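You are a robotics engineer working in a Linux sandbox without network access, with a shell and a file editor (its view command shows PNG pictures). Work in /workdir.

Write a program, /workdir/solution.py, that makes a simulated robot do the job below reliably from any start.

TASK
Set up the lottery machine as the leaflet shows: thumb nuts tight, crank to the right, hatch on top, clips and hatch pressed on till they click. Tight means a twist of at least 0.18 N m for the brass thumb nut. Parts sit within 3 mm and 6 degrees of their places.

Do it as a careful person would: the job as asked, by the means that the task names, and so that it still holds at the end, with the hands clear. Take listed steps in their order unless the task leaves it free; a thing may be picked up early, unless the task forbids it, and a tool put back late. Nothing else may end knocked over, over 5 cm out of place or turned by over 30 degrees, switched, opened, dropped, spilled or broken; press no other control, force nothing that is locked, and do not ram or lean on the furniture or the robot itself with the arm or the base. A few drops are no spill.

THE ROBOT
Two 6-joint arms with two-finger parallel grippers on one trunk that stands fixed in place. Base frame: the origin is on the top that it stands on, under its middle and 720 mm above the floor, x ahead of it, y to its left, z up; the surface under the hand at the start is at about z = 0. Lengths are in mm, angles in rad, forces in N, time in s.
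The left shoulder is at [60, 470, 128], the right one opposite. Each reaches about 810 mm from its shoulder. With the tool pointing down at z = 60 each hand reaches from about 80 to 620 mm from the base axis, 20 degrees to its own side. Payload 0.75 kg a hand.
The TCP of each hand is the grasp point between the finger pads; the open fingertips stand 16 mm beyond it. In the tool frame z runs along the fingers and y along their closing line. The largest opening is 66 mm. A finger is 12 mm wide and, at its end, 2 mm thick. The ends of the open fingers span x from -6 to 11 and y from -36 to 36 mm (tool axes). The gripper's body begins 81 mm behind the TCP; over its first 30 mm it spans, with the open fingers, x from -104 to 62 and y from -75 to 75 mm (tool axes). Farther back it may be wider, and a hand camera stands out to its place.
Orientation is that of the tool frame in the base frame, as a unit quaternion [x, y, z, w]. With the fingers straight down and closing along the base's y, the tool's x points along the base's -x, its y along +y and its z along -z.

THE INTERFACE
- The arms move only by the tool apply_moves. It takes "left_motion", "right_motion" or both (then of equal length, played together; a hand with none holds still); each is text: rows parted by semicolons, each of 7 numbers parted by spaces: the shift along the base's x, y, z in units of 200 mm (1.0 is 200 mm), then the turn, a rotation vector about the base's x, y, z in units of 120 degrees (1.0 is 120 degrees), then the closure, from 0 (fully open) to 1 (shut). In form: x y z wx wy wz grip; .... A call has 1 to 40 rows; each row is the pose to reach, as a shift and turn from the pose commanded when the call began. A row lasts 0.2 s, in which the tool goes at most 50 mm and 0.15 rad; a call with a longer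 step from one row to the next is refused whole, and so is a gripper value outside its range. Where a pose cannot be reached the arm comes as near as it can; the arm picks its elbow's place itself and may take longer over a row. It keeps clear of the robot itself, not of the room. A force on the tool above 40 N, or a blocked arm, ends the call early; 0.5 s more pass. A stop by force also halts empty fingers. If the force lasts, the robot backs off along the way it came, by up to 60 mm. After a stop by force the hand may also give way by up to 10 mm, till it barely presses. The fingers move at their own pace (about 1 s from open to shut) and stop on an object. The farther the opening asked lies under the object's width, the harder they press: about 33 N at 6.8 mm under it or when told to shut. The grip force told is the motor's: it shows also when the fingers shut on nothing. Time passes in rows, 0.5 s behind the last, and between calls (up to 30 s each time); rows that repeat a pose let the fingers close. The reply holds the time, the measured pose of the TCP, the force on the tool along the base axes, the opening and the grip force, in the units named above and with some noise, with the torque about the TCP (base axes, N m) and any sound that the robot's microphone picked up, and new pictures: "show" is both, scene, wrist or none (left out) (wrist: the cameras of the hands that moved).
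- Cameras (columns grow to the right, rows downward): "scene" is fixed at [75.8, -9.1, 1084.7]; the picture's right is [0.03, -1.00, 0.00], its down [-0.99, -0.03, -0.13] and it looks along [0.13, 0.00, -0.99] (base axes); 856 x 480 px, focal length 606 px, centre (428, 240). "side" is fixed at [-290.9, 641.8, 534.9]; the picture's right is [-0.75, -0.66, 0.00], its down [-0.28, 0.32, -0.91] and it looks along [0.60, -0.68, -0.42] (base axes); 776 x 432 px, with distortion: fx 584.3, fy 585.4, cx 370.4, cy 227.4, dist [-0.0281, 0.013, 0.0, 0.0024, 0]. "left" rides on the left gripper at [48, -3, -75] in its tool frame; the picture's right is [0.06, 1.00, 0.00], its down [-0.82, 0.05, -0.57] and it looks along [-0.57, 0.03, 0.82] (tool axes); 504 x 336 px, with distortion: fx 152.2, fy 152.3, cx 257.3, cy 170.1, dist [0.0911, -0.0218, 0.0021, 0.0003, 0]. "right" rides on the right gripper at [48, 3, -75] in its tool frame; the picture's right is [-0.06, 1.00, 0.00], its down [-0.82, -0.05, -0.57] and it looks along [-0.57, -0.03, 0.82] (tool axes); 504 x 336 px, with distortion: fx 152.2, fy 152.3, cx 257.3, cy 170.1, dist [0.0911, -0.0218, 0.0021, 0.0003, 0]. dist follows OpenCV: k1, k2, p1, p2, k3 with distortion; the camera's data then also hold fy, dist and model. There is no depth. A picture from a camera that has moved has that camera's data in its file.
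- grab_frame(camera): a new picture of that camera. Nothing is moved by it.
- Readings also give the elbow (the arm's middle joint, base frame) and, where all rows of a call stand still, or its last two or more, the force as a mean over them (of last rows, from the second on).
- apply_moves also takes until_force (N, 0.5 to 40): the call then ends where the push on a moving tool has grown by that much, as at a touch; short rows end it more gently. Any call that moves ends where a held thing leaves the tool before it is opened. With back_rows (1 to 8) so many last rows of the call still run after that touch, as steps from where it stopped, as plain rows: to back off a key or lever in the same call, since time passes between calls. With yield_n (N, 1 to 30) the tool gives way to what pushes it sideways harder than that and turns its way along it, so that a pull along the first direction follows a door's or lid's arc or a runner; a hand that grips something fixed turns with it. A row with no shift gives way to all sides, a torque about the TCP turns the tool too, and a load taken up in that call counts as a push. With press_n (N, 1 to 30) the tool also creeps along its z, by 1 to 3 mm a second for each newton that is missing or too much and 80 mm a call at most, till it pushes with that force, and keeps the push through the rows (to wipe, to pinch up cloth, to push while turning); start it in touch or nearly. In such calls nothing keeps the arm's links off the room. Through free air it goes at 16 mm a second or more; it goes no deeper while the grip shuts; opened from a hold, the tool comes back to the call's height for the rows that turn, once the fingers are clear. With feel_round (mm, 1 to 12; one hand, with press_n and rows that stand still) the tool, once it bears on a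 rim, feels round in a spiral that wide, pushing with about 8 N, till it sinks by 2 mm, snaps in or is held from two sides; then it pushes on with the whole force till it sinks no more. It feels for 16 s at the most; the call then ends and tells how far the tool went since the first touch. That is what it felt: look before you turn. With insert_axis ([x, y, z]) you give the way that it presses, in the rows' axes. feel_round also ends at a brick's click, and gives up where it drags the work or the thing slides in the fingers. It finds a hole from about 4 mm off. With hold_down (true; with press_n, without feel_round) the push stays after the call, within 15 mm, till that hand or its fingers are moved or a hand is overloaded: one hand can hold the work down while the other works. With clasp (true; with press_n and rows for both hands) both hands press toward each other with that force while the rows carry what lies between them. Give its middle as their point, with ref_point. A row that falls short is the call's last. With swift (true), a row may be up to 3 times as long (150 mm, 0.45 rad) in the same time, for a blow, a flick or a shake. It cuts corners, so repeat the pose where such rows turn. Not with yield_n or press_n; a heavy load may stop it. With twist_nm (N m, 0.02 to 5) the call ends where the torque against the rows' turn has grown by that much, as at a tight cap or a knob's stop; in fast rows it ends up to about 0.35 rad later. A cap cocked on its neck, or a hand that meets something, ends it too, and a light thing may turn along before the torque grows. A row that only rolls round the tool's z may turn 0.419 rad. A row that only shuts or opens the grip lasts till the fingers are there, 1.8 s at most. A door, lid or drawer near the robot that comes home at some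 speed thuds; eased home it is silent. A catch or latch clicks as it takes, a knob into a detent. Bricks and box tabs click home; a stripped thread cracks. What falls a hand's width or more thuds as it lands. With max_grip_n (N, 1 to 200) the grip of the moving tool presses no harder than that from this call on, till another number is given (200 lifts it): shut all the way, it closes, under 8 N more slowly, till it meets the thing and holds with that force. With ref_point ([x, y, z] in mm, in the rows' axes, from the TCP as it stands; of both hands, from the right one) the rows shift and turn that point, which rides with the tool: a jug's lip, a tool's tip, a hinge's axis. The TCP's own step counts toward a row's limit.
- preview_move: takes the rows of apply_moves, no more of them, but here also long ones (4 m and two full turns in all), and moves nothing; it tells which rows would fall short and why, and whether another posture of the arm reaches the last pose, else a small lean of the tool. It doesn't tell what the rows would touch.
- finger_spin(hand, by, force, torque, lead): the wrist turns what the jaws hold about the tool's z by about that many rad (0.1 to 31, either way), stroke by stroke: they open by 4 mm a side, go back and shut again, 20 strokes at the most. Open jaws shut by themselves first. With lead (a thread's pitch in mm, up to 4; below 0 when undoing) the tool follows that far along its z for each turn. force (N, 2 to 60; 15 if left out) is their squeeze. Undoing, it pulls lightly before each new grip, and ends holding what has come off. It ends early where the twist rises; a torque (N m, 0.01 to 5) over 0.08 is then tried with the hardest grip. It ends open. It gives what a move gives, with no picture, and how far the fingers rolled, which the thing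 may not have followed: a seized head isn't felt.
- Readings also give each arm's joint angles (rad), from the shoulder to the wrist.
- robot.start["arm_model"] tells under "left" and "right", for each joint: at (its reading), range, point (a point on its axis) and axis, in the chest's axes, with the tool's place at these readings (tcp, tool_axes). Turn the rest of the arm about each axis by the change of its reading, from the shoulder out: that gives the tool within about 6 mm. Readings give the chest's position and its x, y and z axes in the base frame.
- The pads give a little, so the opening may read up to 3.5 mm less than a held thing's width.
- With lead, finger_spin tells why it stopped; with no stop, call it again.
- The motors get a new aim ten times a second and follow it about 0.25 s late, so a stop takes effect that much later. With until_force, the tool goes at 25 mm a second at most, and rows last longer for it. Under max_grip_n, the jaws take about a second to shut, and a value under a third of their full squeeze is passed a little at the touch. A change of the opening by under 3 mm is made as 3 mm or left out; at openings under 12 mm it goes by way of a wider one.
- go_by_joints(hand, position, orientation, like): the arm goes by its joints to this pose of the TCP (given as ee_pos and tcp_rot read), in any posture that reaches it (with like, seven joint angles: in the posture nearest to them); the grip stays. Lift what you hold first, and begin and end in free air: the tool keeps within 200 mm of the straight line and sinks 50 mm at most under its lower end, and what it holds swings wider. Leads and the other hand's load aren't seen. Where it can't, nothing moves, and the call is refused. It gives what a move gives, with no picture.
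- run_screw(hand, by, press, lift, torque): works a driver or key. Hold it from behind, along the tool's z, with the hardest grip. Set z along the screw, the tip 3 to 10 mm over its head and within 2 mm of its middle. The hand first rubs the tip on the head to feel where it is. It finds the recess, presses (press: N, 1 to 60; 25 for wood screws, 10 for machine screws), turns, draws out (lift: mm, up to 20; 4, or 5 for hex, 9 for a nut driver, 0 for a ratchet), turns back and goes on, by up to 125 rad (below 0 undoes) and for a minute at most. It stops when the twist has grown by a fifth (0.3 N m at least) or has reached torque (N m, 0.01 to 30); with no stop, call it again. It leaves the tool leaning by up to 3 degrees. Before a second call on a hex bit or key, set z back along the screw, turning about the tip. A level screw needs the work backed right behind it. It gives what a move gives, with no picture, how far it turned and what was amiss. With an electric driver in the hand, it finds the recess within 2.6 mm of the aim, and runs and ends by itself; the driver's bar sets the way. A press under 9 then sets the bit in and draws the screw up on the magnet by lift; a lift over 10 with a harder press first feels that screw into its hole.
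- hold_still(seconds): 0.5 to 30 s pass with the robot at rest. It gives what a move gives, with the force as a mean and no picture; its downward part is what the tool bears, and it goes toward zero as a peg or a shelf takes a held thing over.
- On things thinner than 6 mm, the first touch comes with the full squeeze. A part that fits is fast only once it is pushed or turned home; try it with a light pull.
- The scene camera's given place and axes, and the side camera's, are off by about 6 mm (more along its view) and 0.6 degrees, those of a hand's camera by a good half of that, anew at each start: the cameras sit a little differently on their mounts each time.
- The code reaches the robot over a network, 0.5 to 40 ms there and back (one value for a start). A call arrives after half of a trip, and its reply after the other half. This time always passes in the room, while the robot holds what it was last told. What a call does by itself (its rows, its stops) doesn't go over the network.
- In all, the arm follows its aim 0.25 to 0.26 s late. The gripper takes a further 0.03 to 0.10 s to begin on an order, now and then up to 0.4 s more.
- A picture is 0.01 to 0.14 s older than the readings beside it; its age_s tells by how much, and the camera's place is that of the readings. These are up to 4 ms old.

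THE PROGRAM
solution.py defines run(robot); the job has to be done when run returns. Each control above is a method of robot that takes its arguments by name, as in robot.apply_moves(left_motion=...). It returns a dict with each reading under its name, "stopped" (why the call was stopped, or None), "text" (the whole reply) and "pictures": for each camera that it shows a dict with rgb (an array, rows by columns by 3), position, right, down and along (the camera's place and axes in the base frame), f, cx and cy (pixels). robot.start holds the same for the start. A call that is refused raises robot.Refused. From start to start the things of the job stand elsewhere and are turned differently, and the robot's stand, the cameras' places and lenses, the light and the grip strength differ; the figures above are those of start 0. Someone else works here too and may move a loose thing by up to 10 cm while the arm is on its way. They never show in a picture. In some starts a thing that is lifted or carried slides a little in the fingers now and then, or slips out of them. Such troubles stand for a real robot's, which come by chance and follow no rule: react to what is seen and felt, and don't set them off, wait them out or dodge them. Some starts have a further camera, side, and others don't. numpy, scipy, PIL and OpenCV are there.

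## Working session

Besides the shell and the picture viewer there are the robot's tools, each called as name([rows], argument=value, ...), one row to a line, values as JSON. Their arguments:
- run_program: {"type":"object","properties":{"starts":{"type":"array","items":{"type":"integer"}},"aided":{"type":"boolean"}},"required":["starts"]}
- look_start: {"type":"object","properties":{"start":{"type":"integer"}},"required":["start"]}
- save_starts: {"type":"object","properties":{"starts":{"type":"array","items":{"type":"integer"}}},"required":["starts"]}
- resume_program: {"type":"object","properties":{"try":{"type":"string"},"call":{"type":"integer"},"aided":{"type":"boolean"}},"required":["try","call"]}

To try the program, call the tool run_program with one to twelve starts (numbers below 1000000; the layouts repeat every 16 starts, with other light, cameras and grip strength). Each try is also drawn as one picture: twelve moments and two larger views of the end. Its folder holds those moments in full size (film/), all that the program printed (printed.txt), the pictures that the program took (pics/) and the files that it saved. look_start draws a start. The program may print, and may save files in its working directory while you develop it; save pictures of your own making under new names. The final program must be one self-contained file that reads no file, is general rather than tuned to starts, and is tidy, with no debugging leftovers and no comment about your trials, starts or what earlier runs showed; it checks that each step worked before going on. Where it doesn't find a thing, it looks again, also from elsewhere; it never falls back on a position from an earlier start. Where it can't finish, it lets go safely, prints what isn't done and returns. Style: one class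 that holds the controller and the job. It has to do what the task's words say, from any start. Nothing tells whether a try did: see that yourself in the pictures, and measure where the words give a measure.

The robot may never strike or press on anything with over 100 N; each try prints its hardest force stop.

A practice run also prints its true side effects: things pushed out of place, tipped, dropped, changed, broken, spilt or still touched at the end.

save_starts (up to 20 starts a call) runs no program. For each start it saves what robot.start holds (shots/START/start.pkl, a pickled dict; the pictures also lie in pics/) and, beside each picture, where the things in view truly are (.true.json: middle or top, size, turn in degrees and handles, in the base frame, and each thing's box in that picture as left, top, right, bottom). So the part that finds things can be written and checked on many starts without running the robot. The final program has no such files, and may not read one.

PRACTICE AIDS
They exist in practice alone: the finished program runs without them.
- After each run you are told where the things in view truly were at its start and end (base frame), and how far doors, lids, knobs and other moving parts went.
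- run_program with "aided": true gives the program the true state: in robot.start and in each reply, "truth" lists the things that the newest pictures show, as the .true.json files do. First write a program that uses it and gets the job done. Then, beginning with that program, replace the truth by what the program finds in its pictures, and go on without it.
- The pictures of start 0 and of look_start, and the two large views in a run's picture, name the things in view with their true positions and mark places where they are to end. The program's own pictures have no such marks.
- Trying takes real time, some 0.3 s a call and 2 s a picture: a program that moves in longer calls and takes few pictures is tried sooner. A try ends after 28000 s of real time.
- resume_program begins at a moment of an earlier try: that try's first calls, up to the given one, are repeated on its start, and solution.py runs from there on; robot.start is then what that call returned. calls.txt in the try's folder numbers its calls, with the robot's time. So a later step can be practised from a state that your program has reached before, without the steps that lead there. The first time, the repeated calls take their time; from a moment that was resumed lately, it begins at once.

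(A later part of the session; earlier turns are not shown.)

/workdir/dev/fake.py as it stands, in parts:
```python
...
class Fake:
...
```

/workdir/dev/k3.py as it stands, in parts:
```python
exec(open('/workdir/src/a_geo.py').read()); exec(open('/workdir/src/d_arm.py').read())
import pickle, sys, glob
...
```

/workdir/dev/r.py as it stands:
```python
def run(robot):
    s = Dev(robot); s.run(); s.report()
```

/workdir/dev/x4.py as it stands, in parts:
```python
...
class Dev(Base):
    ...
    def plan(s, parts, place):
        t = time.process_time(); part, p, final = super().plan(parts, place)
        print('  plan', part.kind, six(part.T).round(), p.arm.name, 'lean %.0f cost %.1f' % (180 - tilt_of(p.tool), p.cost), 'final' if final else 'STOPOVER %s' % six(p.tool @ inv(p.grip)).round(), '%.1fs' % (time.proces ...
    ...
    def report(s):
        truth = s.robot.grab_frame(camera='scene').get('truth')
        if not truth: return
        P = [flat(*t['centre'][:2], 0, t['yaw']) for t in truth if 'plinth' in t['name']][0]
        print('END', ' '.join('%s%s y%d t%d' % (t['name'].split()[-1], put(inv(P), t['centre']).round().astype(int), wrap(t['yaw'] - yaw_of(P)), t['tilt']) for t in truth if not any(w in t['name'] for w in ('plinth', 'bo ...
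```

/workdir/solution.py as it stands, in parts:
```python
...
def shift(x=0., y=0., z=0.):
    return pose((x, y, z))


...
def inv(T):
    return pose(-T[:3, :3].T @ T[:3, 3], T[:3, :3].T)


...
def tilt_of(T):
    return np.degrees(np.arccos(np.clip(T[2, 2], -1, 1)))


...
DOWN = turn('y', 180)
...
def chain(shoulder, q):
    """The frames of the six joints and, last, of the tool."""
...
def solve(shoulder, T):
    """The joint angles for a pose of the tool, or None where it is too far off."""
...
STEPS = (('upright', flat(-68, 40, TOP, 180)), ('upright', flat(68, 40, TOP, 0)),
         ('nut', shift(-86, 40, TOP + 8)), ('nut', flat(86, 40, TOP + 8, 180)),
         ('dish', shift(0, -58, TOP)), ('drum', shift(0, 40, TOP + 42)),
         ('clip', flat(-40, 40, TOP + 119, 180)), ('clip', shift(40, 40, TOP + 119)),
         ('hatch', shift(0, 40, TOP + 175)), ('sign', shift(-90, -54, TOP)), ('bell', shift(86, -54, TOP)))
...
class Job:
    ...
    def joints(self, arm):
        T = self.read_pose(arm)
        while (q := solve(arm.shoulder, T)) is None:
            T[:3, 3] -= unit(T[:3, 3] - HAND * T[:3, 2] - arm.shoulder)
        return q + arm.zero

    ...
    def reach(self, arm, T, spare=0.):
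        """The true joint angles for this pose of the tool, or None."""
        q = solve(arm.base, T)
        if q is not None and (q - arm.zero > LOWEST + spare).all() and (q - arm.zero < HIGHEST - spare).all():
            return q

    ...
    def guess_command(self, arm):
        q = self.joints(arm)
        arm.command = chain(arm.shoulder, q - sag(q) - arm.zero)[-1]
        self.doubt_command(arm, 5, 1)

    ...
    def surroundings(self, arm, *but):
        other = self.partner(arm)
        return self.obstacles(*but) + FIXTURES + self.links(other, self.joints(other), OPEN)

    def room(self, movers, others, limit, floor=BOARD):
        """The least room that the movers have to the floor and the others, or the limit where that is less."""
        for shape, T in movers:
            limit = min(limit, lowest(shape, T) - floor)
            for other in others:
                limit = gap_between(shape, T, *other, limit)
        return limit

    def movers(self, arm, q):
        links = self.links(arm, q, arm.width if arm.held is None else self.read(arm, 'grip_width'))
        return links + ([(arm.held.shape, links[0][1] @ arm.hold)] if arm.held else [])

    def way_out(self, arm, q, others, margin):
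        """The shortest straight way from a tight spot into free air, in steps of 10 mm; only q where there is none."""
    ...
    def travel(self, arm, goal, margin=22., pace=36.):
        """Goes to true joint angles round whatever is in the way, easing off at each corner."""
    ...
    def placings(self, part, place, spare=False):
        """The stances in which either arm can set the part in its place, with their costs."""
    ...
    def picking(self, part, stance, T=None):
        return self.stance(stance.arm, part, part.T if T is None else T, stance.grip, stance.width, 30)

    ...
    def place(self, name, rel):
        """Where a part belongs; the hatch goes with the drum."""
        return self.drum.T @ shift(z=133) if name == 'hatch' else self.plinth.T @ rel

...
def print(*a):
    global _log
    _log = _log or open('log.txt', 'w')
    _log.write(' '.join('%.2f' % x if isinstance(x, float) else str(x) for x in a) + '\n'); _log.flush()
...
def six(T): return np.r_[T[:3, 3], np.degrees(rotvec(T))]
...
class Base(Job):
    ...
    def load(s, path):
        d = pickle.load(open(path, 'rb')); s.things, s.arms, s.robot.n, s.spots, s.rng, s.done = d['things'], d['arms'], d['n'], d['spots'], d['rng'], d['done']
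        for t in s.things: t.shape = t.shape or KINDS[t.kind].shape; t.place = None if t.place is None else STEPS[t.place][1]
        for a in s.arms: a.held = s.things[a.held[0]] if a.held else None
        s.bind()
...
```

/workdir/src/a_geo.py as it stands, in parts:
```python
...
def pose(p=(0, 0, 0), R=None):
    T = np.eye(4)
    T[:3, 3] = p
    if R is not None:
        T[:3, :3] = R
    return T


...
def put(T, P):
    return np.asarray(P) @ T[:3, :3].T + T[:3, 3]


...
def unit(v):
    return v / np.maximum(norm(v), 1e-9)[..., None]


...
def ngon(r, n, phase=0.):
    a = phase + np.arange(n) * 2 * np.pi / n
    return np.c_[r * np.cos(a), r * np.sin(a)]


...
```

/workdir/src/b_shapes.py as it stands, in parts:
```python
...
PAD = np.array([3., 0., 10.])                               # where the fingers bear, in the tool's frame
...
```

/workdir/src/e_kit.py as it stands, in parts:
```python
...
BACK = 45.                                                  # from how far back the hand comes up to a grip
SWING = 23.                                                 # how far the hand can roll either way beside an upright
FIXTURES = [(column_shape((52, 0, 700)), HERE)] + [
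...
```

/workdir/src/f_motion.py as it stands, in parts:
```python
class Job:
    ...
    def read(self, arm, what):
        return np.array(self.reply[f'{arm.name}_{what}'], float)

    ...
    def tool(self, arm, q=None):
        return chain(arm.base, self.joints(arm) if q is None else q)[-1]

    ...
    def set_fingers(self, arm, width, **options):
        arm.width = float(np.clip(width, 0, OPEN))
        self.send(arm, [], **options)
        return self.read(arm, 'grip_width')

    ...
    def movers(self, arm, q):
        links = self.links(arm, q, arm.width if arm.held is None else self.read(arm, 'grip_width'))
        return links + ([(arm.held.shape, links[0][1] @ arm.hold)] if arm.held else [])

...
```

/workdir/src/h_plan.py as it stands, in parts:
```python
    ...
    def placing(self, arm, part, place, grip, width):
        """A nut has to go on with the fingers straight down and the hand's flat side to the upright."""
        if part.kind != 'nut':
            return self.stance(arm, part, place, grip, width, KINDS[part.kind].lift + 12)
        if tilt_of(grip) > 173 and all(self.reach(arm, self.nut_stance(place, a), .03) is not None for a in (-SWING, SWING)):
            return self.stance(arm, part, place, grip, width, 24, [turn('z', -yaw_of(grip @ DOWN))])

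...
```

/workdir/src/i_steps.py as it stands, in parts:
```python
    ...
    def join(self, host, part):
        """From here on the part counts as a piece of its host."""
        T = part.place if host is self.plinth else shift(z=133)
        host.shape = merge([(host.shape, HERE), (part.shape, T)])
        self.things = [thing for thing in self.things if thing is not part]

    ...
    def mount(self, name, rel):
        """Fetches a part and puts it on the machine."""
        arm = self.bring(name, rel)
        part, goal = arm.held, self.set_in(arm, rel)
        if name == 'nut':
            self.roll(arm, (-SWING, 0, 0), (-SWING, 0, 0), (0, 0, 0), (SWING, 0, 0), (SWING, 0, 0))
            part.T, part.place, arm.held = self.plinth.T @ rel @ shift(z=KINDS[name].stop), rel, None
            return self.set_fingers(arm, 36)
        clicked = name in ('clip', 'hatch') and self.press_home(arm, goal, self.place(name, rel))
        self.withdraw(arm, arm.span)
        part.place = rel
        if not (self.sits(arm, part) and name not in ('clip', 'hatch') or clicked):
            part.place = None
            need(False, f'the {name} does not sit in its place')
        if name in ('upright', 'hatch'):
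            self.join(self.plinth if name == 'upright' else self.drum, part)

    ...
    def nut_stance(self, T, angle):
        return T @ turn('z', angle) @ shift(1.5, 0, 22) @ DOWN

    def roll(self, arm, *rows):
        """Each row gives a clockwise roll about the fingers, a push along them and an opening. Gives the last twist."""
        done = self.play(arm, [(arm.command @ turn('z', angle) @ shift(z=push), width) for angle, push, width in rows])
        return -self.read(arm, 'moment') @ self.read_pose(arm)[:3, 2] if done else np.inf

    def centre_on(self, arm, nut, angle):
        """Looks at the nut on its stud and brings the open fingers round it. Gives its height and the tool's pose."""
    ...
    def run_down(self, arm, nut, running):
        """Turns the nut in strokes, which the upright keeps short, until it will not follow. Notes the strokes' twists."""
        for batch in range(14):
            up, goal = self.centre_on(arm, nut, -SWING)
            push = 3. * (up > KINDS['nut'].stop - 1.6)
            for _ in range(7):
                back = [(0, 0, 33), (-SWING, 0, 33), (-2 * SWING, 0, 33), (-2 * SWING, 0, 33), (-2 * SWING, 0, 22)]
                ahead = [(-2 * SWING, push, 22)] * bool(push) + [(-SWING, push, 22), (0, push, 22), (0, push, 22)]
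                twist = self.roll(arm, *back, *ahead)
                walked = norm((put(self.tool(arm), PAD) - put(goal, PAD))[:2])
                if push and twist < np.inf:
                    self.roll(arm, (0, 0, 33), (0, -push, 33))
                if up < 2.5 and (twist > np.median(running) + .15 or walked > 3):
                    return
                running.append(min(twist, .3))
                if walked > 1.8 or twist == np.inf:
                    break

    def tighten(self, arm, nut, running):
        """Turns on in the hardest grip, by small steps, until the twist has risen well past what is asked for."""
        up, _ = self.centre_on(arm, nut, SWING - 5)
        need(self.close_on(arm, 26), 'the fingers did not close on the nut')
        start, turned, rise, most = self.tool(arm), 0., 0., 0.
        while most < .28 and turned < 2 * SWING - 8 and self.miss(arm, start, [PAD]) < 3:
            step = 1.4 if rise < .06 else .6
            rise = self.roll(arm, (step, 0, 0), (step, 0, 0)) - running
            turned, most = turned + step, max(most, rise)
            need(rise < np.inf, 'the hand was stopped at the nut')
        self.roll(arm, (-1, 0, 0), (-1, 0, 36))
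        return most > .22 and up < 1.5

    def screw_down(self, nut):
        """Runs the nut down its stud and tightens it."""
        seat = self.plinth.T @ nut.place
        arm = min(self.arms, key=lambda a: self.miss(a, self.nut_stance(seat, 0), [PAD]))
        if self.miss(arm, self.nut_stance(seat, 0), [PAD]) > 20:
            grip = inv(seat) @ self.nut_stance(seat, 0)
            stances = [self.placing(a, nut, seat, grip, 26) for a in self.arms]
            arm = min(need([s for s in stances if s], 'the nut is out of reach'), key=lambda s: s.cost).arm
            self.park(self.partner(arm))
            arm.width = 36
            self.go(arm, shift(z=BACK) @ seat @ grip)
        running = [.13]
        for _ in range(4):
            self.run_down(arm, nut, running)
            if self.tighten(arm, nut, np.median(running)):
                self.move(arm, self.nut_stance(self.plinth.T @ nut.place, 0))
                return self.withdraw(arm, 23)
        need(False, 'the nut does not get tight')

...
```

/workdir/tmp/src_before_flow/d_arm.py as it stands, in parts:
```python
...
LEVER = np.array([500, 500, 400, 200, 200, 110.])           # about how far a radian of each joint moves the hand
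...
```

```bash
cd /workdir/runs/028_start48; sed -n '/== upright done at call 99/,/== nut done at call 277/p' log.txt | cut -c1-150 | head -190
```

```text
== upright done at call 99, t=261.9, cpu=57
   spot 100 hatch q 0.53 by [ 2.9  1.4 -8.   0.  -0.   0. ]
   spot 100 bell q 0.41 by [-2.5 -1.7  8.   0.  -0.   0.5]
   spot 100 clip q 0.53 by [-2.6  2.5  8.  -0.   0.  -0.3]
  plan nut [242. 140.   0.   0.   0.   0.] left lean 0 cost 2.6 final 0.1s
   spot 103 nut q 0.54 by [-5.7 -1.   7.8  0.   0.   0. ]
   spot 105 nut q 0.55 by [ 0.3 -0.2  0.1  0.  -0.  -0. ]
   see 111 nut* score 0.66 n 52 change [-0.1 -0.2  0.2  0.   0.5  0. ]
   see 113 nut* score 0.62 n 52 change [ 0.1 -0.  -0.4  0.  -0.3  0. ]
   see 113 plinth score 0.54 n 424 change [-1.  -0.6 -0.4  0.2 -0.2  0.2]
   see 118 nut* score 0.65 n 52 change [ 0.1  0.  -0.2  0.  -0.4 -0. ]
   see 118 plinth score 0.59 n 352 change [ 0.1 -0.2 -0.3  0.1 -0.1  0. ]
   down 123 [1.1 0.6 8. ] F [ 2.1 -2.8  4.2] w 24.3
     roll 124 -23.00 twist 0.34 [326.3  44.   40.6] w 24.3 32.9
   see 127 plinth score 0.45 n 359 change [-0.  -0.2  0.   0.4 -0.  -0.3]
   see 127 nut score 0.65 n 76 change [ 0.   0.4 -1.2 -0.7 -0.1 -0. ]
   see 132 plinth score 0.46 n 358 change [-0.4 -0.3  0.1  0.5 -0.  -0.1]
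   see 132 nut score 0.71 n 76 change [ 0.3  0.1 -0.3 -0.1 -0.1  0. ]
  nut 136 up 5.5 miss 3.1 [([336.0, 23.0, 44.0], -137.0)]
     roll 137 0 twist 0.15 [0.8 0.7 2.3] w 24.3 18.0
     roll 138 0 twist 0.14 [1.1 0.5 2.2] w 33.2 0.0
     roll 139 0 twist 0.13 [1.4 1.4 2.3] w 24.3 15.1
     roll 140 0 twist 0.14 [1.1 1.5 2.2] w 33.5 0.0
   see 142 plinth score 0.52 n 356 change [ 0.2  0.   0.2  0.2 -0.   0. ]
   see 142 nut score 0.68 n 76 change [-0.1 -0.2 -0.1  0.2 -0.3  0. ]
  nut 146 up 5.4 miss 3.9 [([336.0, 23.0, 44.0], 133.0)]
     roll 147 0 twist 0.12 [ 1.5  1.7 -3.9] w 24.3 15.8
     roll 148 0 twist 0.03 [ 1.   2.1 -3.8] w 33.5 0.1
   see 150 plinth score 0.54 n 344 change [-0.3 -0.4  0.   0.2 -0.  -0.1]
   see 150 nut score 0.65 n 77 change [ 0.   0.1 -0.1 -0.  -0.1 -0. ]
   see 155 plinth score 0.57 n 365 change [ 0.1  0.2 -0.1  0.3 -0.   0.1]
   see 155 nut score 0.67 n 76 change [ 0.1 -0.1 -0.1  0.1  0.1 -0. ]
  nut 159 up 5.2 miss 2.4 [([336.0, 23.0, 44.0], 87.0)]
     roll 160 0 twist 0.12 [ 1.8  2.3 -0.6] w 24.3 15.3
   see 162 plinth score 0.54 n 347 change [-0.1 -0.  -0.   0.3 -0.1 -0. ]
   see 162 nut score 0.69 n 76 change [ 0.  -0.  -0.1 -0.1 -0.2  0. ]
  nut 166 up 5.1 miss 1.7 [([336.0, 23.0, 44.0], 43.0)]
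     roll 167 0 twist 0.14 [ 1.2  1.1 -1.3] w 24.3 18.1
     roll 168 0 twist 0.18 [ 0.9  0.6 -1.2] w 24.3 15.4
     roll 169 0 twist 0.12 [ 0.8 -0.1 -1.2] w 24.3 15.5
     roll 170 0 twist 0.14 [ 0.6 -0.5 -1.5] w 24.3 15.0
     roll 171 0 twist 0.12 [ 1.1  1.  -1.4] w 24.3 15.2
     roll 172 0 twist 0.18 [ 0.8  0.5 -1.3] w 24.3 15.7
     roll 173 0 twist 0.12 [ 1.   0.8 -1.2] w 24.3 15.6
   see 175 plinth score 0.52 n 345 change [ 0.1 -0.   0.   0.3  0.   0.1]
   see 175 nut score 0.67 n 76 change [-0.1  0.1 -0.8 -0.1  0.1 -0. ]
  nut 178 up 4.3 miss 0.2 [([336.0, 23.0, 43.0], 86.0)]
     roll 179 0 twist 0.10 [ 1.1  0.  -0.1] w 24.3 15.6
     roll 180 0 twist 0.11 [ 1.2  0.3 -0.2] w 24.3 17.9
     roll 181 0 twist 0.17 [ 1.1  0.  -0.2] w 24.3 15.5
     roll 182 0 twist 0.10 [ 0.9 -0.3 -0.3] w 24.3 18.3
     roll 183 0 twist 0.17 [ 0.8 -0.6  0.5] w 24.3 15.4
     roll 184 0 twist 0.14 [ 0.9 -0.3  0.3] w 24.3 18.0
     roll 185 0 twist 0.09 [ 1.5  0.6 -0. ] w 24.3 15.7
   see 187 plinth score 0.50 n 351 change [ 0.6  0.2 -0.2  0.2  0.  -0.2]
   see 187 nut score 0.70 n 76 change [-0.5 -0.1 -0.7  0.3 -0.3 -0. ]
  nut 191 up 3.6 miss 1.6 [([336.0, 23.0, 42.0], 132.0)]
     roll 192 0 twist 0.19 [ 0.1 -1.   1.1] w 24.3 15.2
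     roll 193 0 twist 0.11 [ 0.2 -0.8  0.3] w 24.3 17.7
     roll 194 0 twist 0.11 [ 0.3 -0.7  0.2] w 24.3 15.8
     roll 195 0 twist 0.15 [1.  0.8 0.5] w 24.3 14.7
     roll 196 0 twist 0.15 [1.  0.8 0.4] w 24.3 15.1
     roll 197 0 twist 0.13 [0.9 0.6 0.4] w 24.3 17.6
     roll 198 0 twist 0.14 [0.9 0.6 0.4] w 24.3 18.5
   see 200 plinth score 0.48 n 354 change [-0.4  0.4 -0.3 -0.2  0.   0. ]
   see 200 nut score 0.65 n 76 change [-0.  -0.6 -0.4  0.6  0.2 -0. ]
  nut 203 up 3.2 miss 0.6 [([336.0, 23.0, 41.0], 176.0)]
     roll 204 0 twist 0.09 [ 0.4 -0.6  1.7] w 24.3 18.6
     roll 205 0 twist 0.15 [ 0.5 -0.9  0.9] w 24.3 15.3
     roll 206 0 twist 0.13 [ 0.6 -0.7  0.7] w 24.3 15.4
     roll 207 0 twist 0.12 [0.9 0.3 0.9] w 24.3 15.8
     roll 208 0 twist 0.16 [ 0.7 -0.2  1.1] w 24.3 15.2
     roll 209 0 twist 0.17 [ 0.8 -0.   1. ] w 24.3 15.4
     roll 210 0 twist 0.14 [ 0.5 -0.7  0.6] w 24.3 15.4
   see 212 plinth score 0.50 n 348 change [ 0.2 -0.5 -0.2  0.1  0.  -0. ]
   see 212 nut score 0.70 n 76 change [-0.1  0.5 -1.3 -0.5  0.2  0. ]
  nut 215 up 1.9 miss 0.2 [([336.0, 23.0, 40.0], -139.0)]
     roll 216 0 twist 0.05 [ 1.3  0.9 -0.3] w 24.3 15.0
     roll 217 0 twist 0.07 [ 1.4  1.  -0.3] w 24.3 15.2
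     roll 218 0 twist 0.15 [ 1.3  1.1 -0.3] w 24.3 15.7
     roll 219 0 twist 0.17 [ 1.2  0.3 -0.2] w 24.3 15.8
     roll 220 0 twist 0.11 [ 1.2  0.5 -0.3] w 24.3 14.8
     roll 221 0 twist 0.11 [ 1.  -0.2 -0.3] w 24.3 15.9
     roll 222 0 twist 0.16 [ 1.2  0.6 -0.6] w 24.3 14.7
   see 224 plinth score 0.52 n 345 change [ 0.1  0.4 -0.2 -0.   0.   0.1]
   see 224 nut score 0.67 n 76 change [ 0.  -0.1 -0.6  0.2 -0.1 -0. ]
  nut 228 up 1.3 miss 1.1 [([336.0, 23.0, 40.0], -94.0)]
     roll 229 0 twist 0.11 [ 0.7 -0.3  0.2] w 24.3 15.5
     roll 230 0 twist 0.13 [1.  0.2 0.2] w 24.3 15.5
     roll 231 0 twist 0.10 [ 1.  -0.   0.1] w 24.3 15.3
     roll 232 0 twist 0.14 [1.6 1.6 0.1] w 24.3 15.7
   see 234 plinth score 0.52 n 342 change [-0.1 -0.1 -0.  -0.1  0.   0. ]
   see 234 nut score 0.65 n 76 change [-0.  -0.  -0.7 -0.1  0.1  0. ]
  nut 238 up 0.6 miss 2.0 [([336.0, 23.0, 39.0], 86.0)]
     roll 239 0 twist 0.13 [1.2 1.2 1.4] w 24.3 15.3
     roll 240 0 twist 0.11 [1.4 1.5 1.9] w 24.3 18.1
   see 242 plinth score 0.49 n 340 change [ 0.1 -0.2  0.   0.1 -0.  -0.1]
   see 242 nut score 0.67 n 76 change [ 0.   0.2 -0.4 -0.2 -0.3  0. ]
  nut 246 up 0.2 miss 1.1 [([336.0, 23.0, 39.0], -4.0)]
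     roll 247 0 twist 0.14 [1.2 1.  0.1] w 24.3 15.6
     roll 248 0 twist 0.18 [1.9 2.3 0.4] w 24.3 15.3
   see 250 plinth score 0.49 n 341 change [ 0.1  0.1 -0.3 -0.2 -0.  -0.3]
   see 250 nut score 0.63 n 76 change [-0.2 -0.6  0.3  0.6 -0.1 -0. ]
  nut 254 up 0.5 miss 2.5 [([336.0, 23.0, 39.0], -94.0)]
     roll 255 0 twist 0.36 [ 1.2 -0.4  0.8] w 24.3 15.1
   see 257 plinth score 0.48 n 353 change [ 0.3  0.5 -0.3 -0.2 -0.1 -0.1]
   see 257 nut score 0.65 n 76 change [-0.1 -0.  -0.   0.   0.1  0. ]
  nut 261 up 0.5 miss 1.1 [([337.0, 23.0, 38.0], -138.0)]
     roll 263 1.40 twist 0.29 [ 0.2 -0.2 -0.1] w 24.3 33.4
     roll 264 0.60 twist 0.30 [ 0.3 -0.2 -0.1] w 24.3 32.9
     roll 265 0.60 twist 0.31 [ 0.3 -0.2 -0.1] w 24.3 33.3
     roll 266 0.60 twist 0.34 [ 0.4 -0.1 -0.1] w 24.3 32.7
     roll 267 0.60 twist 0.35 [ 0.4 -0.1 -0.1] w 24.3 33.1
     roll 268 0.60 twist 0.35 [ 0.4 -0.1 -0.1] w 24.3 33.3
     roll 269 0.60 twist 0.33 [ 0.4 -0.  -0.1] w 24.3 32.7
     roll 270 0.60 twist 0.32 [ 0.4 -0.  -0.1] w 24.3 32.5
     roll 271 0.60 twist 0.34 [ 0.4 -0.  -0.1] w 24.3 33.1
     roll 272 0.60 twist 0.37 [ 0.4 -0.  -0.1] w 24.3 33.0
     roll 273 0.60 twist 0.43 [ 0.5  0.  -0. ] w 24.3 32.9
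     roll 274 -1 twist -0.07 [0.5 0.5 0.1] w 36.5 0.1
  TIGHT running 0.13
== nut done at call 277, t=560.9, cpu=63
```

```bash
cd /workdir/runs/028_start49; grep -v '^   see\|^     roll\|^   spot\|^   down\|^  nut' log.txt | cut -c1-160 | head -70; ls state*
```

```text
calibrated left True [-0.1 -0.4  0.2  1.   0.1  0.2] [-4.7 12.5 -1.9]
calibrated right True [-0.2  0.2 -0.2  1.3  1.9  1.1] [ 2.6 12.7 -1.2]
== survey done at call 37, t=121.2, cpu=25
  plan upright [377. 154.   0.   0.  -0.  90.] left lean 20 cost 1.0 final 0.4s
  SITS upright [-0.2 -0.3  0.3 -0.1  0.3 -0. ] [('upright', [331.0, 1.0, 85.0], 91.0, 0), ('upright', [380.0, -278.0, 71.0], -90.0, 0), ('ry drum', [362.0, 299.
== upright done at call 63, t=170.7, cpu=36
  plan upright [ 379. -263.   -0.    0.    0.  -89.] right lean 0 cost 0.2 final 0.3s
  SITS upright [-0.5  0.7  0.   0.1  0.  -0.1] [('upright', [331.0, 1.0, 85.0], 91.0, 0), ('upright', [335.0, -134.0, 85.0], -89.0, 0), ('ry drum', [362.0, 299.
== upright done at call 85, t=212.2, cpu=41
  plan nut [239. 133.   8.   0.  -0.  -0.] left lean 0 cost 2.2 final 0.1s
  TIGHT running 0.12
== nut done at call 222, t=486.3, cpu=45
   call 224 ['every row is in reach: ']
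  plan nut [ 181. -246.    8.   -0.   -0.    0.] right lean 0 cost 2.5 final 0.1s
  TIGHT running 0.16
== nut done at call 357, t=752.5, cpu=51
   call 359 ['every row is in reach: ']
  plan dish [ 273. -265.    8.   -0.   -0.   90.] right lean 10 cost 2.3 final 0.2s
  SITS dish [-0.4 -0.5  0.7 -1.4  0.   0.2] [('upright', [331.0, 0.0, 85.0], 92.0, 0), ('upright', [336.0, -135.0, 85.0], -88.0, 0), ('ry drum', [362.0, 299.0, 
== dish done at call 380, t=795.5, cpu=54
  plan drum [357. 336.  -0.   0.   0. -90.] left lean 60 cost 6.1 final 0.2s
drum: the left hand did not get through
  RECOVER drum 390
  recovered 409 [('upright', [331.0, 0.0, 85.0], 92.0, 0), ('upright', [336.0, -135.0, 85.0], -88.0, 0), ('ry drum', [341.0, 328.0, 108.0], 159.0, 1), ('m hatch
  plan drum [356. 336.  -0.   0.   0. 160.] left lean 60 cost 6.1 final 0.2s
drum: the left hand did not get through
  RECOVER drum 417
  recovered 436 [('upright', [331.0, 0.0, 85.0], 92.0, 0), ('upright', [336.0, -135.0, 85.0], -88.0, 0), ('ry drum', [375.0, 308.0, 107.0], -40.0, 1), ('m hatch
  plan drum [355. 337.  -0.   0.   0. -40.] left lean 60 cost 6.1 final 0.2s
drum: the left hand did not get through
  RECOVER drum 445
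  recovered 462 [('upright', [331.0, 0.0, 85.0], 92.0, 0), ('upright', [336.0, -135.0, 85.0], -88.0, 0), ('ry drum', [340.0, 329.0, 109.0], 159.0, 1), ('m hatch
  plan drum [355. 336.  -0.   0.   0. 160.] left lean 60 cost 6.1 final 0.2s
drum: the left hand did not get through
  RECOVER drum 471
  recovered 488 [('upright', [331.0, 0.0, 85.0], 92.0, 0), ('upright', [336.0, -135.0, 85.0], -88.0, 0), ('ry drum', [344.0, 334.0, 109.0], 139.0, 1), ('m hatch
  plan drum [354. 332.   9.   0.   1. 140.] left lean 60 cost 6.1 final 0.2s
drum: the left hand did not get through
  RECOVER drum 496
  recovered 512 [('upright', [331.0, 0.0, 85.0], 92.0, 0), ('upright', [336.0, -135.0, 85.0], -88.0, 0), ('ry drum', [342.0, 333.0, 110.0], 140.0, 1), ('m hatch
  plan drum [355. 334.   9.  -0.  -0. 140.] left lean 60 cost 6.1 final 0.2s
drum: the left hand did not get through
  RECOVER drum 520
  recovered 539 [('upright', [331.0, 0.0, 85.0], 92.0, 0), ('upright', [336.0, -135.0, 85.0], -88.0, 0), ('ry drum', [343.0, 333.0, 107.0], 139.0, 1), ('m hatch
  plan drum [355. 333.   9.  -0.   0. 140.] left lean 60 cost 6.1 final 0.2s
drum: the left hand did not get through
  RECOVER drum 547
  recovered 563 [('upright', [331.0, 0.0, 85.0], 92.0, 0), ('upright', [336.0, -135.0, 85.0], -88.0, 0), ('ry drum', [344.0, 334.0, 106.0], 139.0, 1), ('m hatch
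  plan drum [356. 335.   9.  -0.  -0. 140.] left lean 60 cost 6.1 final 0.2s
drum: the left hand did not get through
  RECOVER drum 571
  recovered 588 [('upright', [331.0, 0.0, 85.0], 92.0, 0), ('upright', [336.0, -135.0, 85.0], -88.0, 0), ('ry drum', [374.0, 306.0, 105.0], -40.0, 1), ('m hatch
  plan drum [356. 336.  -0.   0.   0. -40.] left lean 60 cost 6.1 final 0.2s
drum: the left hand did not get through
== drum FAILED at call 597, t=1258.7, cpu=165
Not done: drum, clip, clip, drum, hatch, sign, bell, drum
END upright[-68  40  85] y-180 t0 upright[67 41 85] y0 t0 drum[-631  106  262] y178 t59 dish[  0 -58  33] y0 t0 sign[334  80  78] y-2 t0 bell[-436  -67   55] y-
state_222.pkl
state_357.pkl
state_37.pkl
state_380.pkl
state_597.pkl
state_63.pkl
state_85.pkl
```

```bash
cd /workdir; cat > dev/q1.py <<'EOF'
import sys; sys.path[:0]=['/workdir','/workdir/dev']
from fake import Fake
from solution import *
from builtins import print
r=Fake(1); s=Base(r); s.load('/workdir/runs/028_start49/state_380.pkl')
def setpose(arm,T):
    q=solve(arm.base,T); C=chain(arm.shoulder,q-arm.zero)[-1]
    r.r[arm.name+'_ee_pos']=C[:3,3]; r.r[arm.name+'_tcp_rot']=Rotation.from_matrix(C[:3,:3]).as_quat(); s.reply=dict(r.r); s.guess_command(arm)
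for arm in s.arms: setpose(arm, shift(330, arm.side * 560, 300) @ DOWN)
rel=STEPS[5][1]; place=s.place('drum',rel)
pl=s.placings(s.drum,place)
for p in pl[:14]:
    print(p.arm.name,'lean %.0f cost %.1f'%(180-tilt_of(p.tool),p.cost), six(inv(s.plinth.T)@p.tool).round(), s.reach(p.arm,p.tool).round(2), bool(s.picking(s.drum,p)))
part,st,final=s.plan([s.drum],place)
arm=st.arm; pick=s.picking(part,st)
setpose(arm,shift(z=30)@pick.tool); arm.held=part; arm.hold=inv(st.grip); r.r[arm.name+'_grip_width']=51; s.reply=dict(r.r)
goal=s.reach(arm,shift(z=30)@st.tool); print(goal, s.joints(arm))
others=s.surroundings(arm)
for q in (s.joints(arm),goal):
    print(s.room(s.movers(arm,q),others,22), len(s.way_out(arm,q,others,15.4)))
t=time.time(); print(s.travel(arm,goal), time.time()-t)
EOF
./mk dev/x4.py dev/r.py; cd tmp; python3 ../dev/q1.py; sed -n '/== dish done/,/RECOVER/p' ../runs/028_start49/log.txt | cut -c1-170
```

```text
right lean 10 cost 2.3 [   0.   41.  194. -122.  122.   11.] [ 1.04  0.58  0.96 -0.14  1.51  1.  ] False
right lean 0 cost 2.8 [   0.   43.  194. -127.  127.    0.] [0.98 0.67 0.82 0.   1.66 0.94] False
right lean 10 cost 3.0 [   0.   35.  193. -122. -122.  -11.] [ 1.05  0.57  0.99 -0.14  1.5  -2.13] False
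right lean 0 cost 3.0 [  0.  37. 194. 127. 127.  -0.] [ 0.99  0.65  0.84  0.    1.65 -2.2 ] False
right lean 20 cost 3.5 [   0.   34.  192. -116. -116.  -21.] [ 1.12  0.5   1.12 -0.31  1.36 -2.03] False
right lean 30 cost 3.9 [   0.   32.  191. -110. -110.  -30.] [ 1.19  0.45  1.24 -0.49  1.25 -1.89] False
right lean 20 cost 4.0 [   0.   39.  194. -116.  116.   21.] [ 1.11  0.51  1.1  -0.31  1.37  1.1 ] False
right lean 50 cost 5.1 [  0.  30. 188. -98. -98. -45.] [ 1.31  0.42  1.45 -0.92  1.15 -1.53] False
right lean 40 cost 5.1 [   0.   31.  190. -104. -104.  -38.] [ 1.25  0.43  1.35 -0.7   1.18 -1.72] False
right lean 60 cost 5.2 [  0.  30. 186. -91. -91. -52.] [ 1.36  0.44  1.53 -1.14  1.16 -1.33] False
right lean 30 cost 6.0 [   0.   38.  194. -110.  110.   30.] [ 1.18  0.46  1.22 -0.49  1.26  1.24] False
left lean 60 cost 6.1 [  0.  30. 186. -91. -91. -52.] [-1.4   0.96  0.65  1.04  1.44  1.59] True
right lean 70 cost 6.2 [  0.  30. 185. -84. -84. -59.] [ 1.4   0.47  1.6  -1.35  1.22 -1.15] False
right lean 40 cost 16.9 [   0.   36.  194. -104.  104.   38.] [ 1.24  0.43  1.34 -0.7   1.18  1.4 ] False
[-1.4   0.96  0.55  1.03  1.49  1.68] [-0.89 -0.18  2.37  1.43  0.75  1.2 ]
15.844090169086073 1
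6.038189392561897 1
False 10.856759548187256
== dish done at call 380, t=795.5, cpu=54
  plan drum [357. 336.  -0.   0.   0. -90.] left lean 60 cost 6.1 final 0.2s
   spot 385 drum q 0.61 by [-1.  -1.5  7.8 -0.2 -0.4  0.1]
   see 390 drum* score 0.83 n 139 change [-0.1  0.1 -0.4 -0.1  0.4  0.1]
drum: the left hand did not get through
  RECOVER drum 390
```

```bash
cd /workdir; cat >> dev/q1.py <<'EOF'
T=s.tool(arm,goal); axes=s.plinth.T[:3,:3]
for d in [(0,0,1),-T[:3,2]]+[unit(axes@(*d,up)) for up in (2,1,.2) for d in ngon(1,8)]:
    out=[]
    for k in range(1,15):
        q=s.reach(arm,pose(10*k*np.array(d))@T,.02)
        out.append('  - ' if q is None else '%4.1f'%s.room(s.movers(arm,q),others,15.4))
    print((axes.T@d).round(1),' '.join(out))
EOF
sed -i 's/^t=time.time(); print(s.travel/#/' dev/q1.py; cd tmp; python3 ../dev/q1.py | tail -26
```

```text
[ 0. -0.  1.]  7.0  7.0  7.0   -    -    -    -    -    -    -    -    -    -    - 
[ 0.  -0.9  0.5]  7.0  7.0  7.0  7.0  7.0  4.6 -2.9 -9.9   -    -    -    -    -    - 
[ 0.4 -0.   0.9]  2.5   -    -    -    -    -    -    -    -    -    -    -    -    - 
[0.3 0.3 0.9]  3.8   -    -    -    -    -    -    -    -    -    -    -    -    - 
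[0.  0.4 0.9]  7.0  7.0  7.0   -    -    -    -    -    -    -    -    -    -    - 
[-0.3  0.3  0.9]  3.9  0.7 -2.5 -5.6 -8.3  0.7  9.6 15.4 15.4 15.4   -    -    -    - 
[-0.4  0.   0.9]  2.5 -1.9 -6.4 -10.9 -8.3  0.7  9.6 15.4 15.4 15.4 15.4 15.4 15.4 15.4
[-0.3 -0.3  0.9]  3.9  0.7 -2.5 -5.6 -8.3  0.7  9.6 15.4 15.4 15.4 15.4 14.3 13.6 10.7
[-0.  -0.4  0.9]  7.0  7.0  7.0  7.0   -    -    -    -    -    -    -    -    -    - 
[ 0.3 -0.3  0.9]  3.8  0.7   -    -    -    -    -    -    -    -    -    -    -    - 
[0.7 0.  0.7] -0.1   -    -    -    -    -    -    -    -    -    -    -    -    - 
[0.5 0.5 0.7]  2.0   -    -    -    -    -    -    -    -    -    -    -    -    - 
[0.  0.7 0.7]  7.0  7.0  7.0   -    -    -    -    -    -    -    -    -    -    - 
[-0.5  0.5  0.7]  2.0 -3.0 -8.0 -13.0 -17.6 -10.6 -3.5  3.6 10.6 15.4 15.4 15.4 15.4 15.4
[-0.7  0.   0.7] -0.1 -7.1 -14.2 -21.3 -17.6 -10.6 -3.5  3.6 10.6 15.4 15.4 15.4 15.4 15.4
[-0.5 -0.5  0.7]  2.0 -3.0 -8.0 -13.0 -17.6 -10.6 -3.5  3.6  8.7  4.9  1.0 -2.9 -6.8 -12.2
[-0.  -0.7  0.7]  7.0  7.0  7.0  7.0  7.0  7.0   -    -    -    -    -    -    -    - 
[ 0.5 -0.5  0.7]  2.0   -    -    -    -    -    -    -    -    -    -    -    -    - 
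[ 1.  -0.   0.2] -2.8   -    -    -    -    -    -    -    -    -    -    -    -    - 
[0.7 0.7 0.2]  0.1   -    -    -    -    -    -    -    -    -    -    -    -    - 
[0.  1.  0.2]  7.0  7.0  7.0  7.0  7.0   -    -    -    -    -    -    -    -    - 
[-0.7  0.7  0.2]  0.1 -6.9 -13.8 -20.7 -24.3 -24.3 -24.3 -17.3 -10.4 -3.5  3.5 10.4 15.4 15.4
[-1.   0.   0.2] -2.8 -12.6 -22.4 -25.3 -23.8 -14.0 -4.2  5.6  5.6 -0.9 -0.9 -0.6 -0.6 -0.1
[-0.7 -0.7  0.2]  0.1 -6.9 -13.8 -20.7 -24.3 -24.3 -24.3 -17.3 -10.4 -12.2 -18.8 -25.0 -31.1 -37.3
[-0.  -1.   0.2]  7.0  7.0  7.0  7.0  7.0 -1.4 -9.4 -17.8 -26.2 -32.7 -40.6 -45.8 -41.4 -46.5
[ 0.7 -0.7  0.2]  0.1   -    -    -    -    -    -    -    -    -    -    -    -    - 
```

```bash
cd /workdir; cat > tmp/ed1.py <<'EOF'
import re
def sub(path, old, new, count=1):
    s=open(path).read()
    assert s.count(old)>=1, (path, old)
    assert count!=1 or s.count(old)==1, (path, old, s.count(old))
    open(path,'w').write(s.replace(old,new))
EOF
cat > tmp/e.py <<'EOF'
from ed1 import sub
E,F,G,H,I=['/workdir/src/'+n for n in ('e_kit.py','f_motion.py','g_sight.py','h_plan.py','i_steps.py')]
sub(E,"SWING = 23.                                                 #","SWING = 22                                                  #")
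sub(F,"arm.width if arm.held is None else self.read(arm, 'grip_width'))","arm.span if arm.held else arm.width)")
sub(H,"all(self.reach(arm, self.nut_stance(place, a), .03) is not None for a in (-SWING, SWING)):","len(self.swing(arm, place)) > 28:")
sub(I,"""            self.roll(arm, (-SWING, 0, 0), (-SWING, 0, 0), (0, 0, 0), (SWING, 0, 0), (SWING, 0, 0))
""","""            first, *_, last = self.swing(arm, self.plinth.T @ rel)
            self.roll(arm, (-last, 0, 0), (-last, 0, 0), (0, 0, 0), (-first, 0, 0), (-first, 0, 0))
""")
sub(I,"return self.set_fingers(arm, 36)","return self.set_fingers(arm, 34)")
sub(I,"""    def roll(self, arm, *rows):""","""    def swing(self, arm, seat):
        \"\"\"The angles at which the arm can hold a nut on this seat.\"\"\"
        return [a for a in range(-SWING, SWING + 1) if self.reach(arm, self.nut_stance(seat, a), .03) is not None]

    def roll(self, arm, *rows):""")
sub(I,"        self.set_fingers(arm, 36)\n        for _ in range(3):","        self.set_fingers(arm, 34)\n        for _ in range(3):")
sub(I,"""        for batch in range(14):
            up, goal = self.centre_on(arm, nut, -SWING)
""","""        for _ in range(20):
            first, *_, last = self.swing(arm, self.plinth.T @ nut.place)
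            up, goal = self.centre_on(arm, nut, first)
            half = (first - last) / 2
""")
sub(I,"[(0, 0, 33), (-SWING, 0, 33), (-2 * SWING, 0, 33), (-2 * SWING, 0, 33), (-2 * SWING, 0, 22)]","[(0, 0, 33), (half, 0, 33), (2 * half, 0, 33), (2 * half, 0, 33), (2 * half, 0, 22)]")
sub(I,"[(-2 * SWING, push, 22)] * bool(push) + [(-SWING, push, 22),","[(2 * half, push, 22)] * bool(push) + [(half, push, 22),")
sub(I,"        up, _ = self.centre_on(arm, nut, SWING - 5)\n","        angles = self.swing(arm, self.plinth.T @ nut.place)[2:-4]\n        up, _ = self.centre_on(arm, nut, angles[-1])\n")
sub(I,"turned < 2 * SWING - 8","turned < len(angles) - 2")
sub(I,"(-1, 0, 0), (-1, 0, 36)","(-1, 0, 0), (-1, 0, 34)")
sub(I,"arm.width = 36","arm.width = 34")
EOF
cd tmp; python3 e.py; cd ..; ./mk dev/x4.py dev/r.py; sed -n '118,140p' runs/028_start48/calls.txt | cut -c1-220
```

```text
118 300.1 s apply_moves
119 301.2 s apply_moves
120 302.4 s apply_moves
121 303.5 s apply_moves
122 304.6 s apply_moves
123 306.6 s apply_moves
124 308.1 s apply_moves
125 309.0 s apply_moves
126 309.7 s apply_moves
127 310.4 s apply_moves
128 311.6 s apply_moves
129 312.7 s apply_moves
130 314.0 s apply_moves
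131 315.1 s apply_moves
132 315.8 s apply_moves
133 317.0 s apply_moves
134 318.1 s apply_moves
135 319.2 s apply_moves
136 320.4 s apply_moves
137 323.1 s apply_moves
138 324.3 s apply_moves
139 327.4 s apply_moves
140 328.5 s apply_moves
```

```bash
cd /workdir; cat > dev/r2.py <<'EOF'
class Dev2(Dev):
    def glide(s, arm, path, free=True, **o):
        q0 = s.joints(arm); c0 = arm.command; sl = arm.slack.copy()
        r = super().glide(arm, path, free, **o)
        if len(path) < 3:
            print('      glide', s.robot.n, 'want', ((path[-1] - q0) * LEVER).round(1), 'left', ((path[-1] - s.joints(arm)) * LEVER).round(1), 'slack', (arm.slack * LEVER).round(1), 'pad', (put(s.tool(arm), PAD) - put(s.tool(arm, path[-1]), PAD)).round(1), 'F', s.read(arm, 'contact_force').round())
        return r
def run(robot):
    s = Dev2(robot); s.load('/workdir/runs/028_start48/state_99.pkl'); s.last = 4; s.run(); s.report()
EOF
./mk dev/x4.py dev/r2.py
```

```text
(no output)
```

resume_program(try="028_start48", call=99, aided=true)

```text
start 48: the program ran to its end; ended at 612 s after 220 calls; force stops 0; side effects: none; picture: runs/029_start48/film.png
truly, at the start (base frame, mm): lottery plinth middle [291.0, -60.0, 23.0], turned -93.0 degrees; drum upright middle [380.0, 138.0, 71.0], turned 90.0 degrees; drum upright middle [380.0, -278.0, 71.0], turned -90.0 degrees; red lottery drum middle [362.0, 299.0, 78.0], turned -90.0 degrees; green ball dish middle [253.0, -286.0, 19.0], turned -85.0 degrees; prize sign middle [385.0, -400.0, 78.0], turned -90.0 degrees; brass hand bell middle [186.0, 322.0, 51.0], turned 81.0 degrees; brass thumb nut middle [245.0, 120.0, 17.0], turned -90.0 degrees; black axle clip middle [245.0, 180.0, 18.0],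 turned -90.0 degrees; brass thumb nut middle [185.0, -253.0, 17.0], turned -35.0 degrees; black axle clip middle [200.0, -385.0, 18.0], turned -90.0 degrees; gold drum hatch middle [240.0, 250.0, 22.0], turned -90.0 degrees; large lottery parts board middle [320.0, 255.0, 4.0], turned -90.0 degrees; lottery machine leaflet middle [571.0, -92.0, 133.0], turned -94.0 degrees; small lottery parts board middle [295.0, -325.0, 15.0], turned -90.0 degrees
truly, at the end (base frame, mm): lottery plinth middle [291.0, -61.0, 23.0], turned -93.0 degrees; drum upright middle [336.0, 4.0, 85.0], turned 87.0 degrees; drum upright middle [327.0, -132.0, 85.0], turned -93.0 degrees; red lottery drum middle [362.0, 299.0, 78.0], turned -90.0 degrees; green ball dish middle [253.0, -286.0, 19.0], turned -85.0 degrees; prize sign middle [385.0, -400.0, 78.0], turned -90.0 degrees; brass hand bell middle [186.0, 322.0, 51.0], turned 81.0 degrees; brass thumb nut middle [336.0, 23.0, 39.0], turned -137.0 degrees; black axle clip middle [245.0, 180.0, 18.0], turned -90.0 degrees; brass thumb nut middle [185.0, -253.0, 17.0], turned -35.0 degrees; black axle clip middle [200.0, -385.0, 18.0], turned -90.0 degrees; gold drum hatch middle [240.0, 250.0, 22.0], turned -90.0 degrees; small lottery parts board middle [295.0, -325.0, 15.0], turned -90.0 degrees; large lottery parts board middle [320.0, 255.0, 4.0], turned -90.0 degrees
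```

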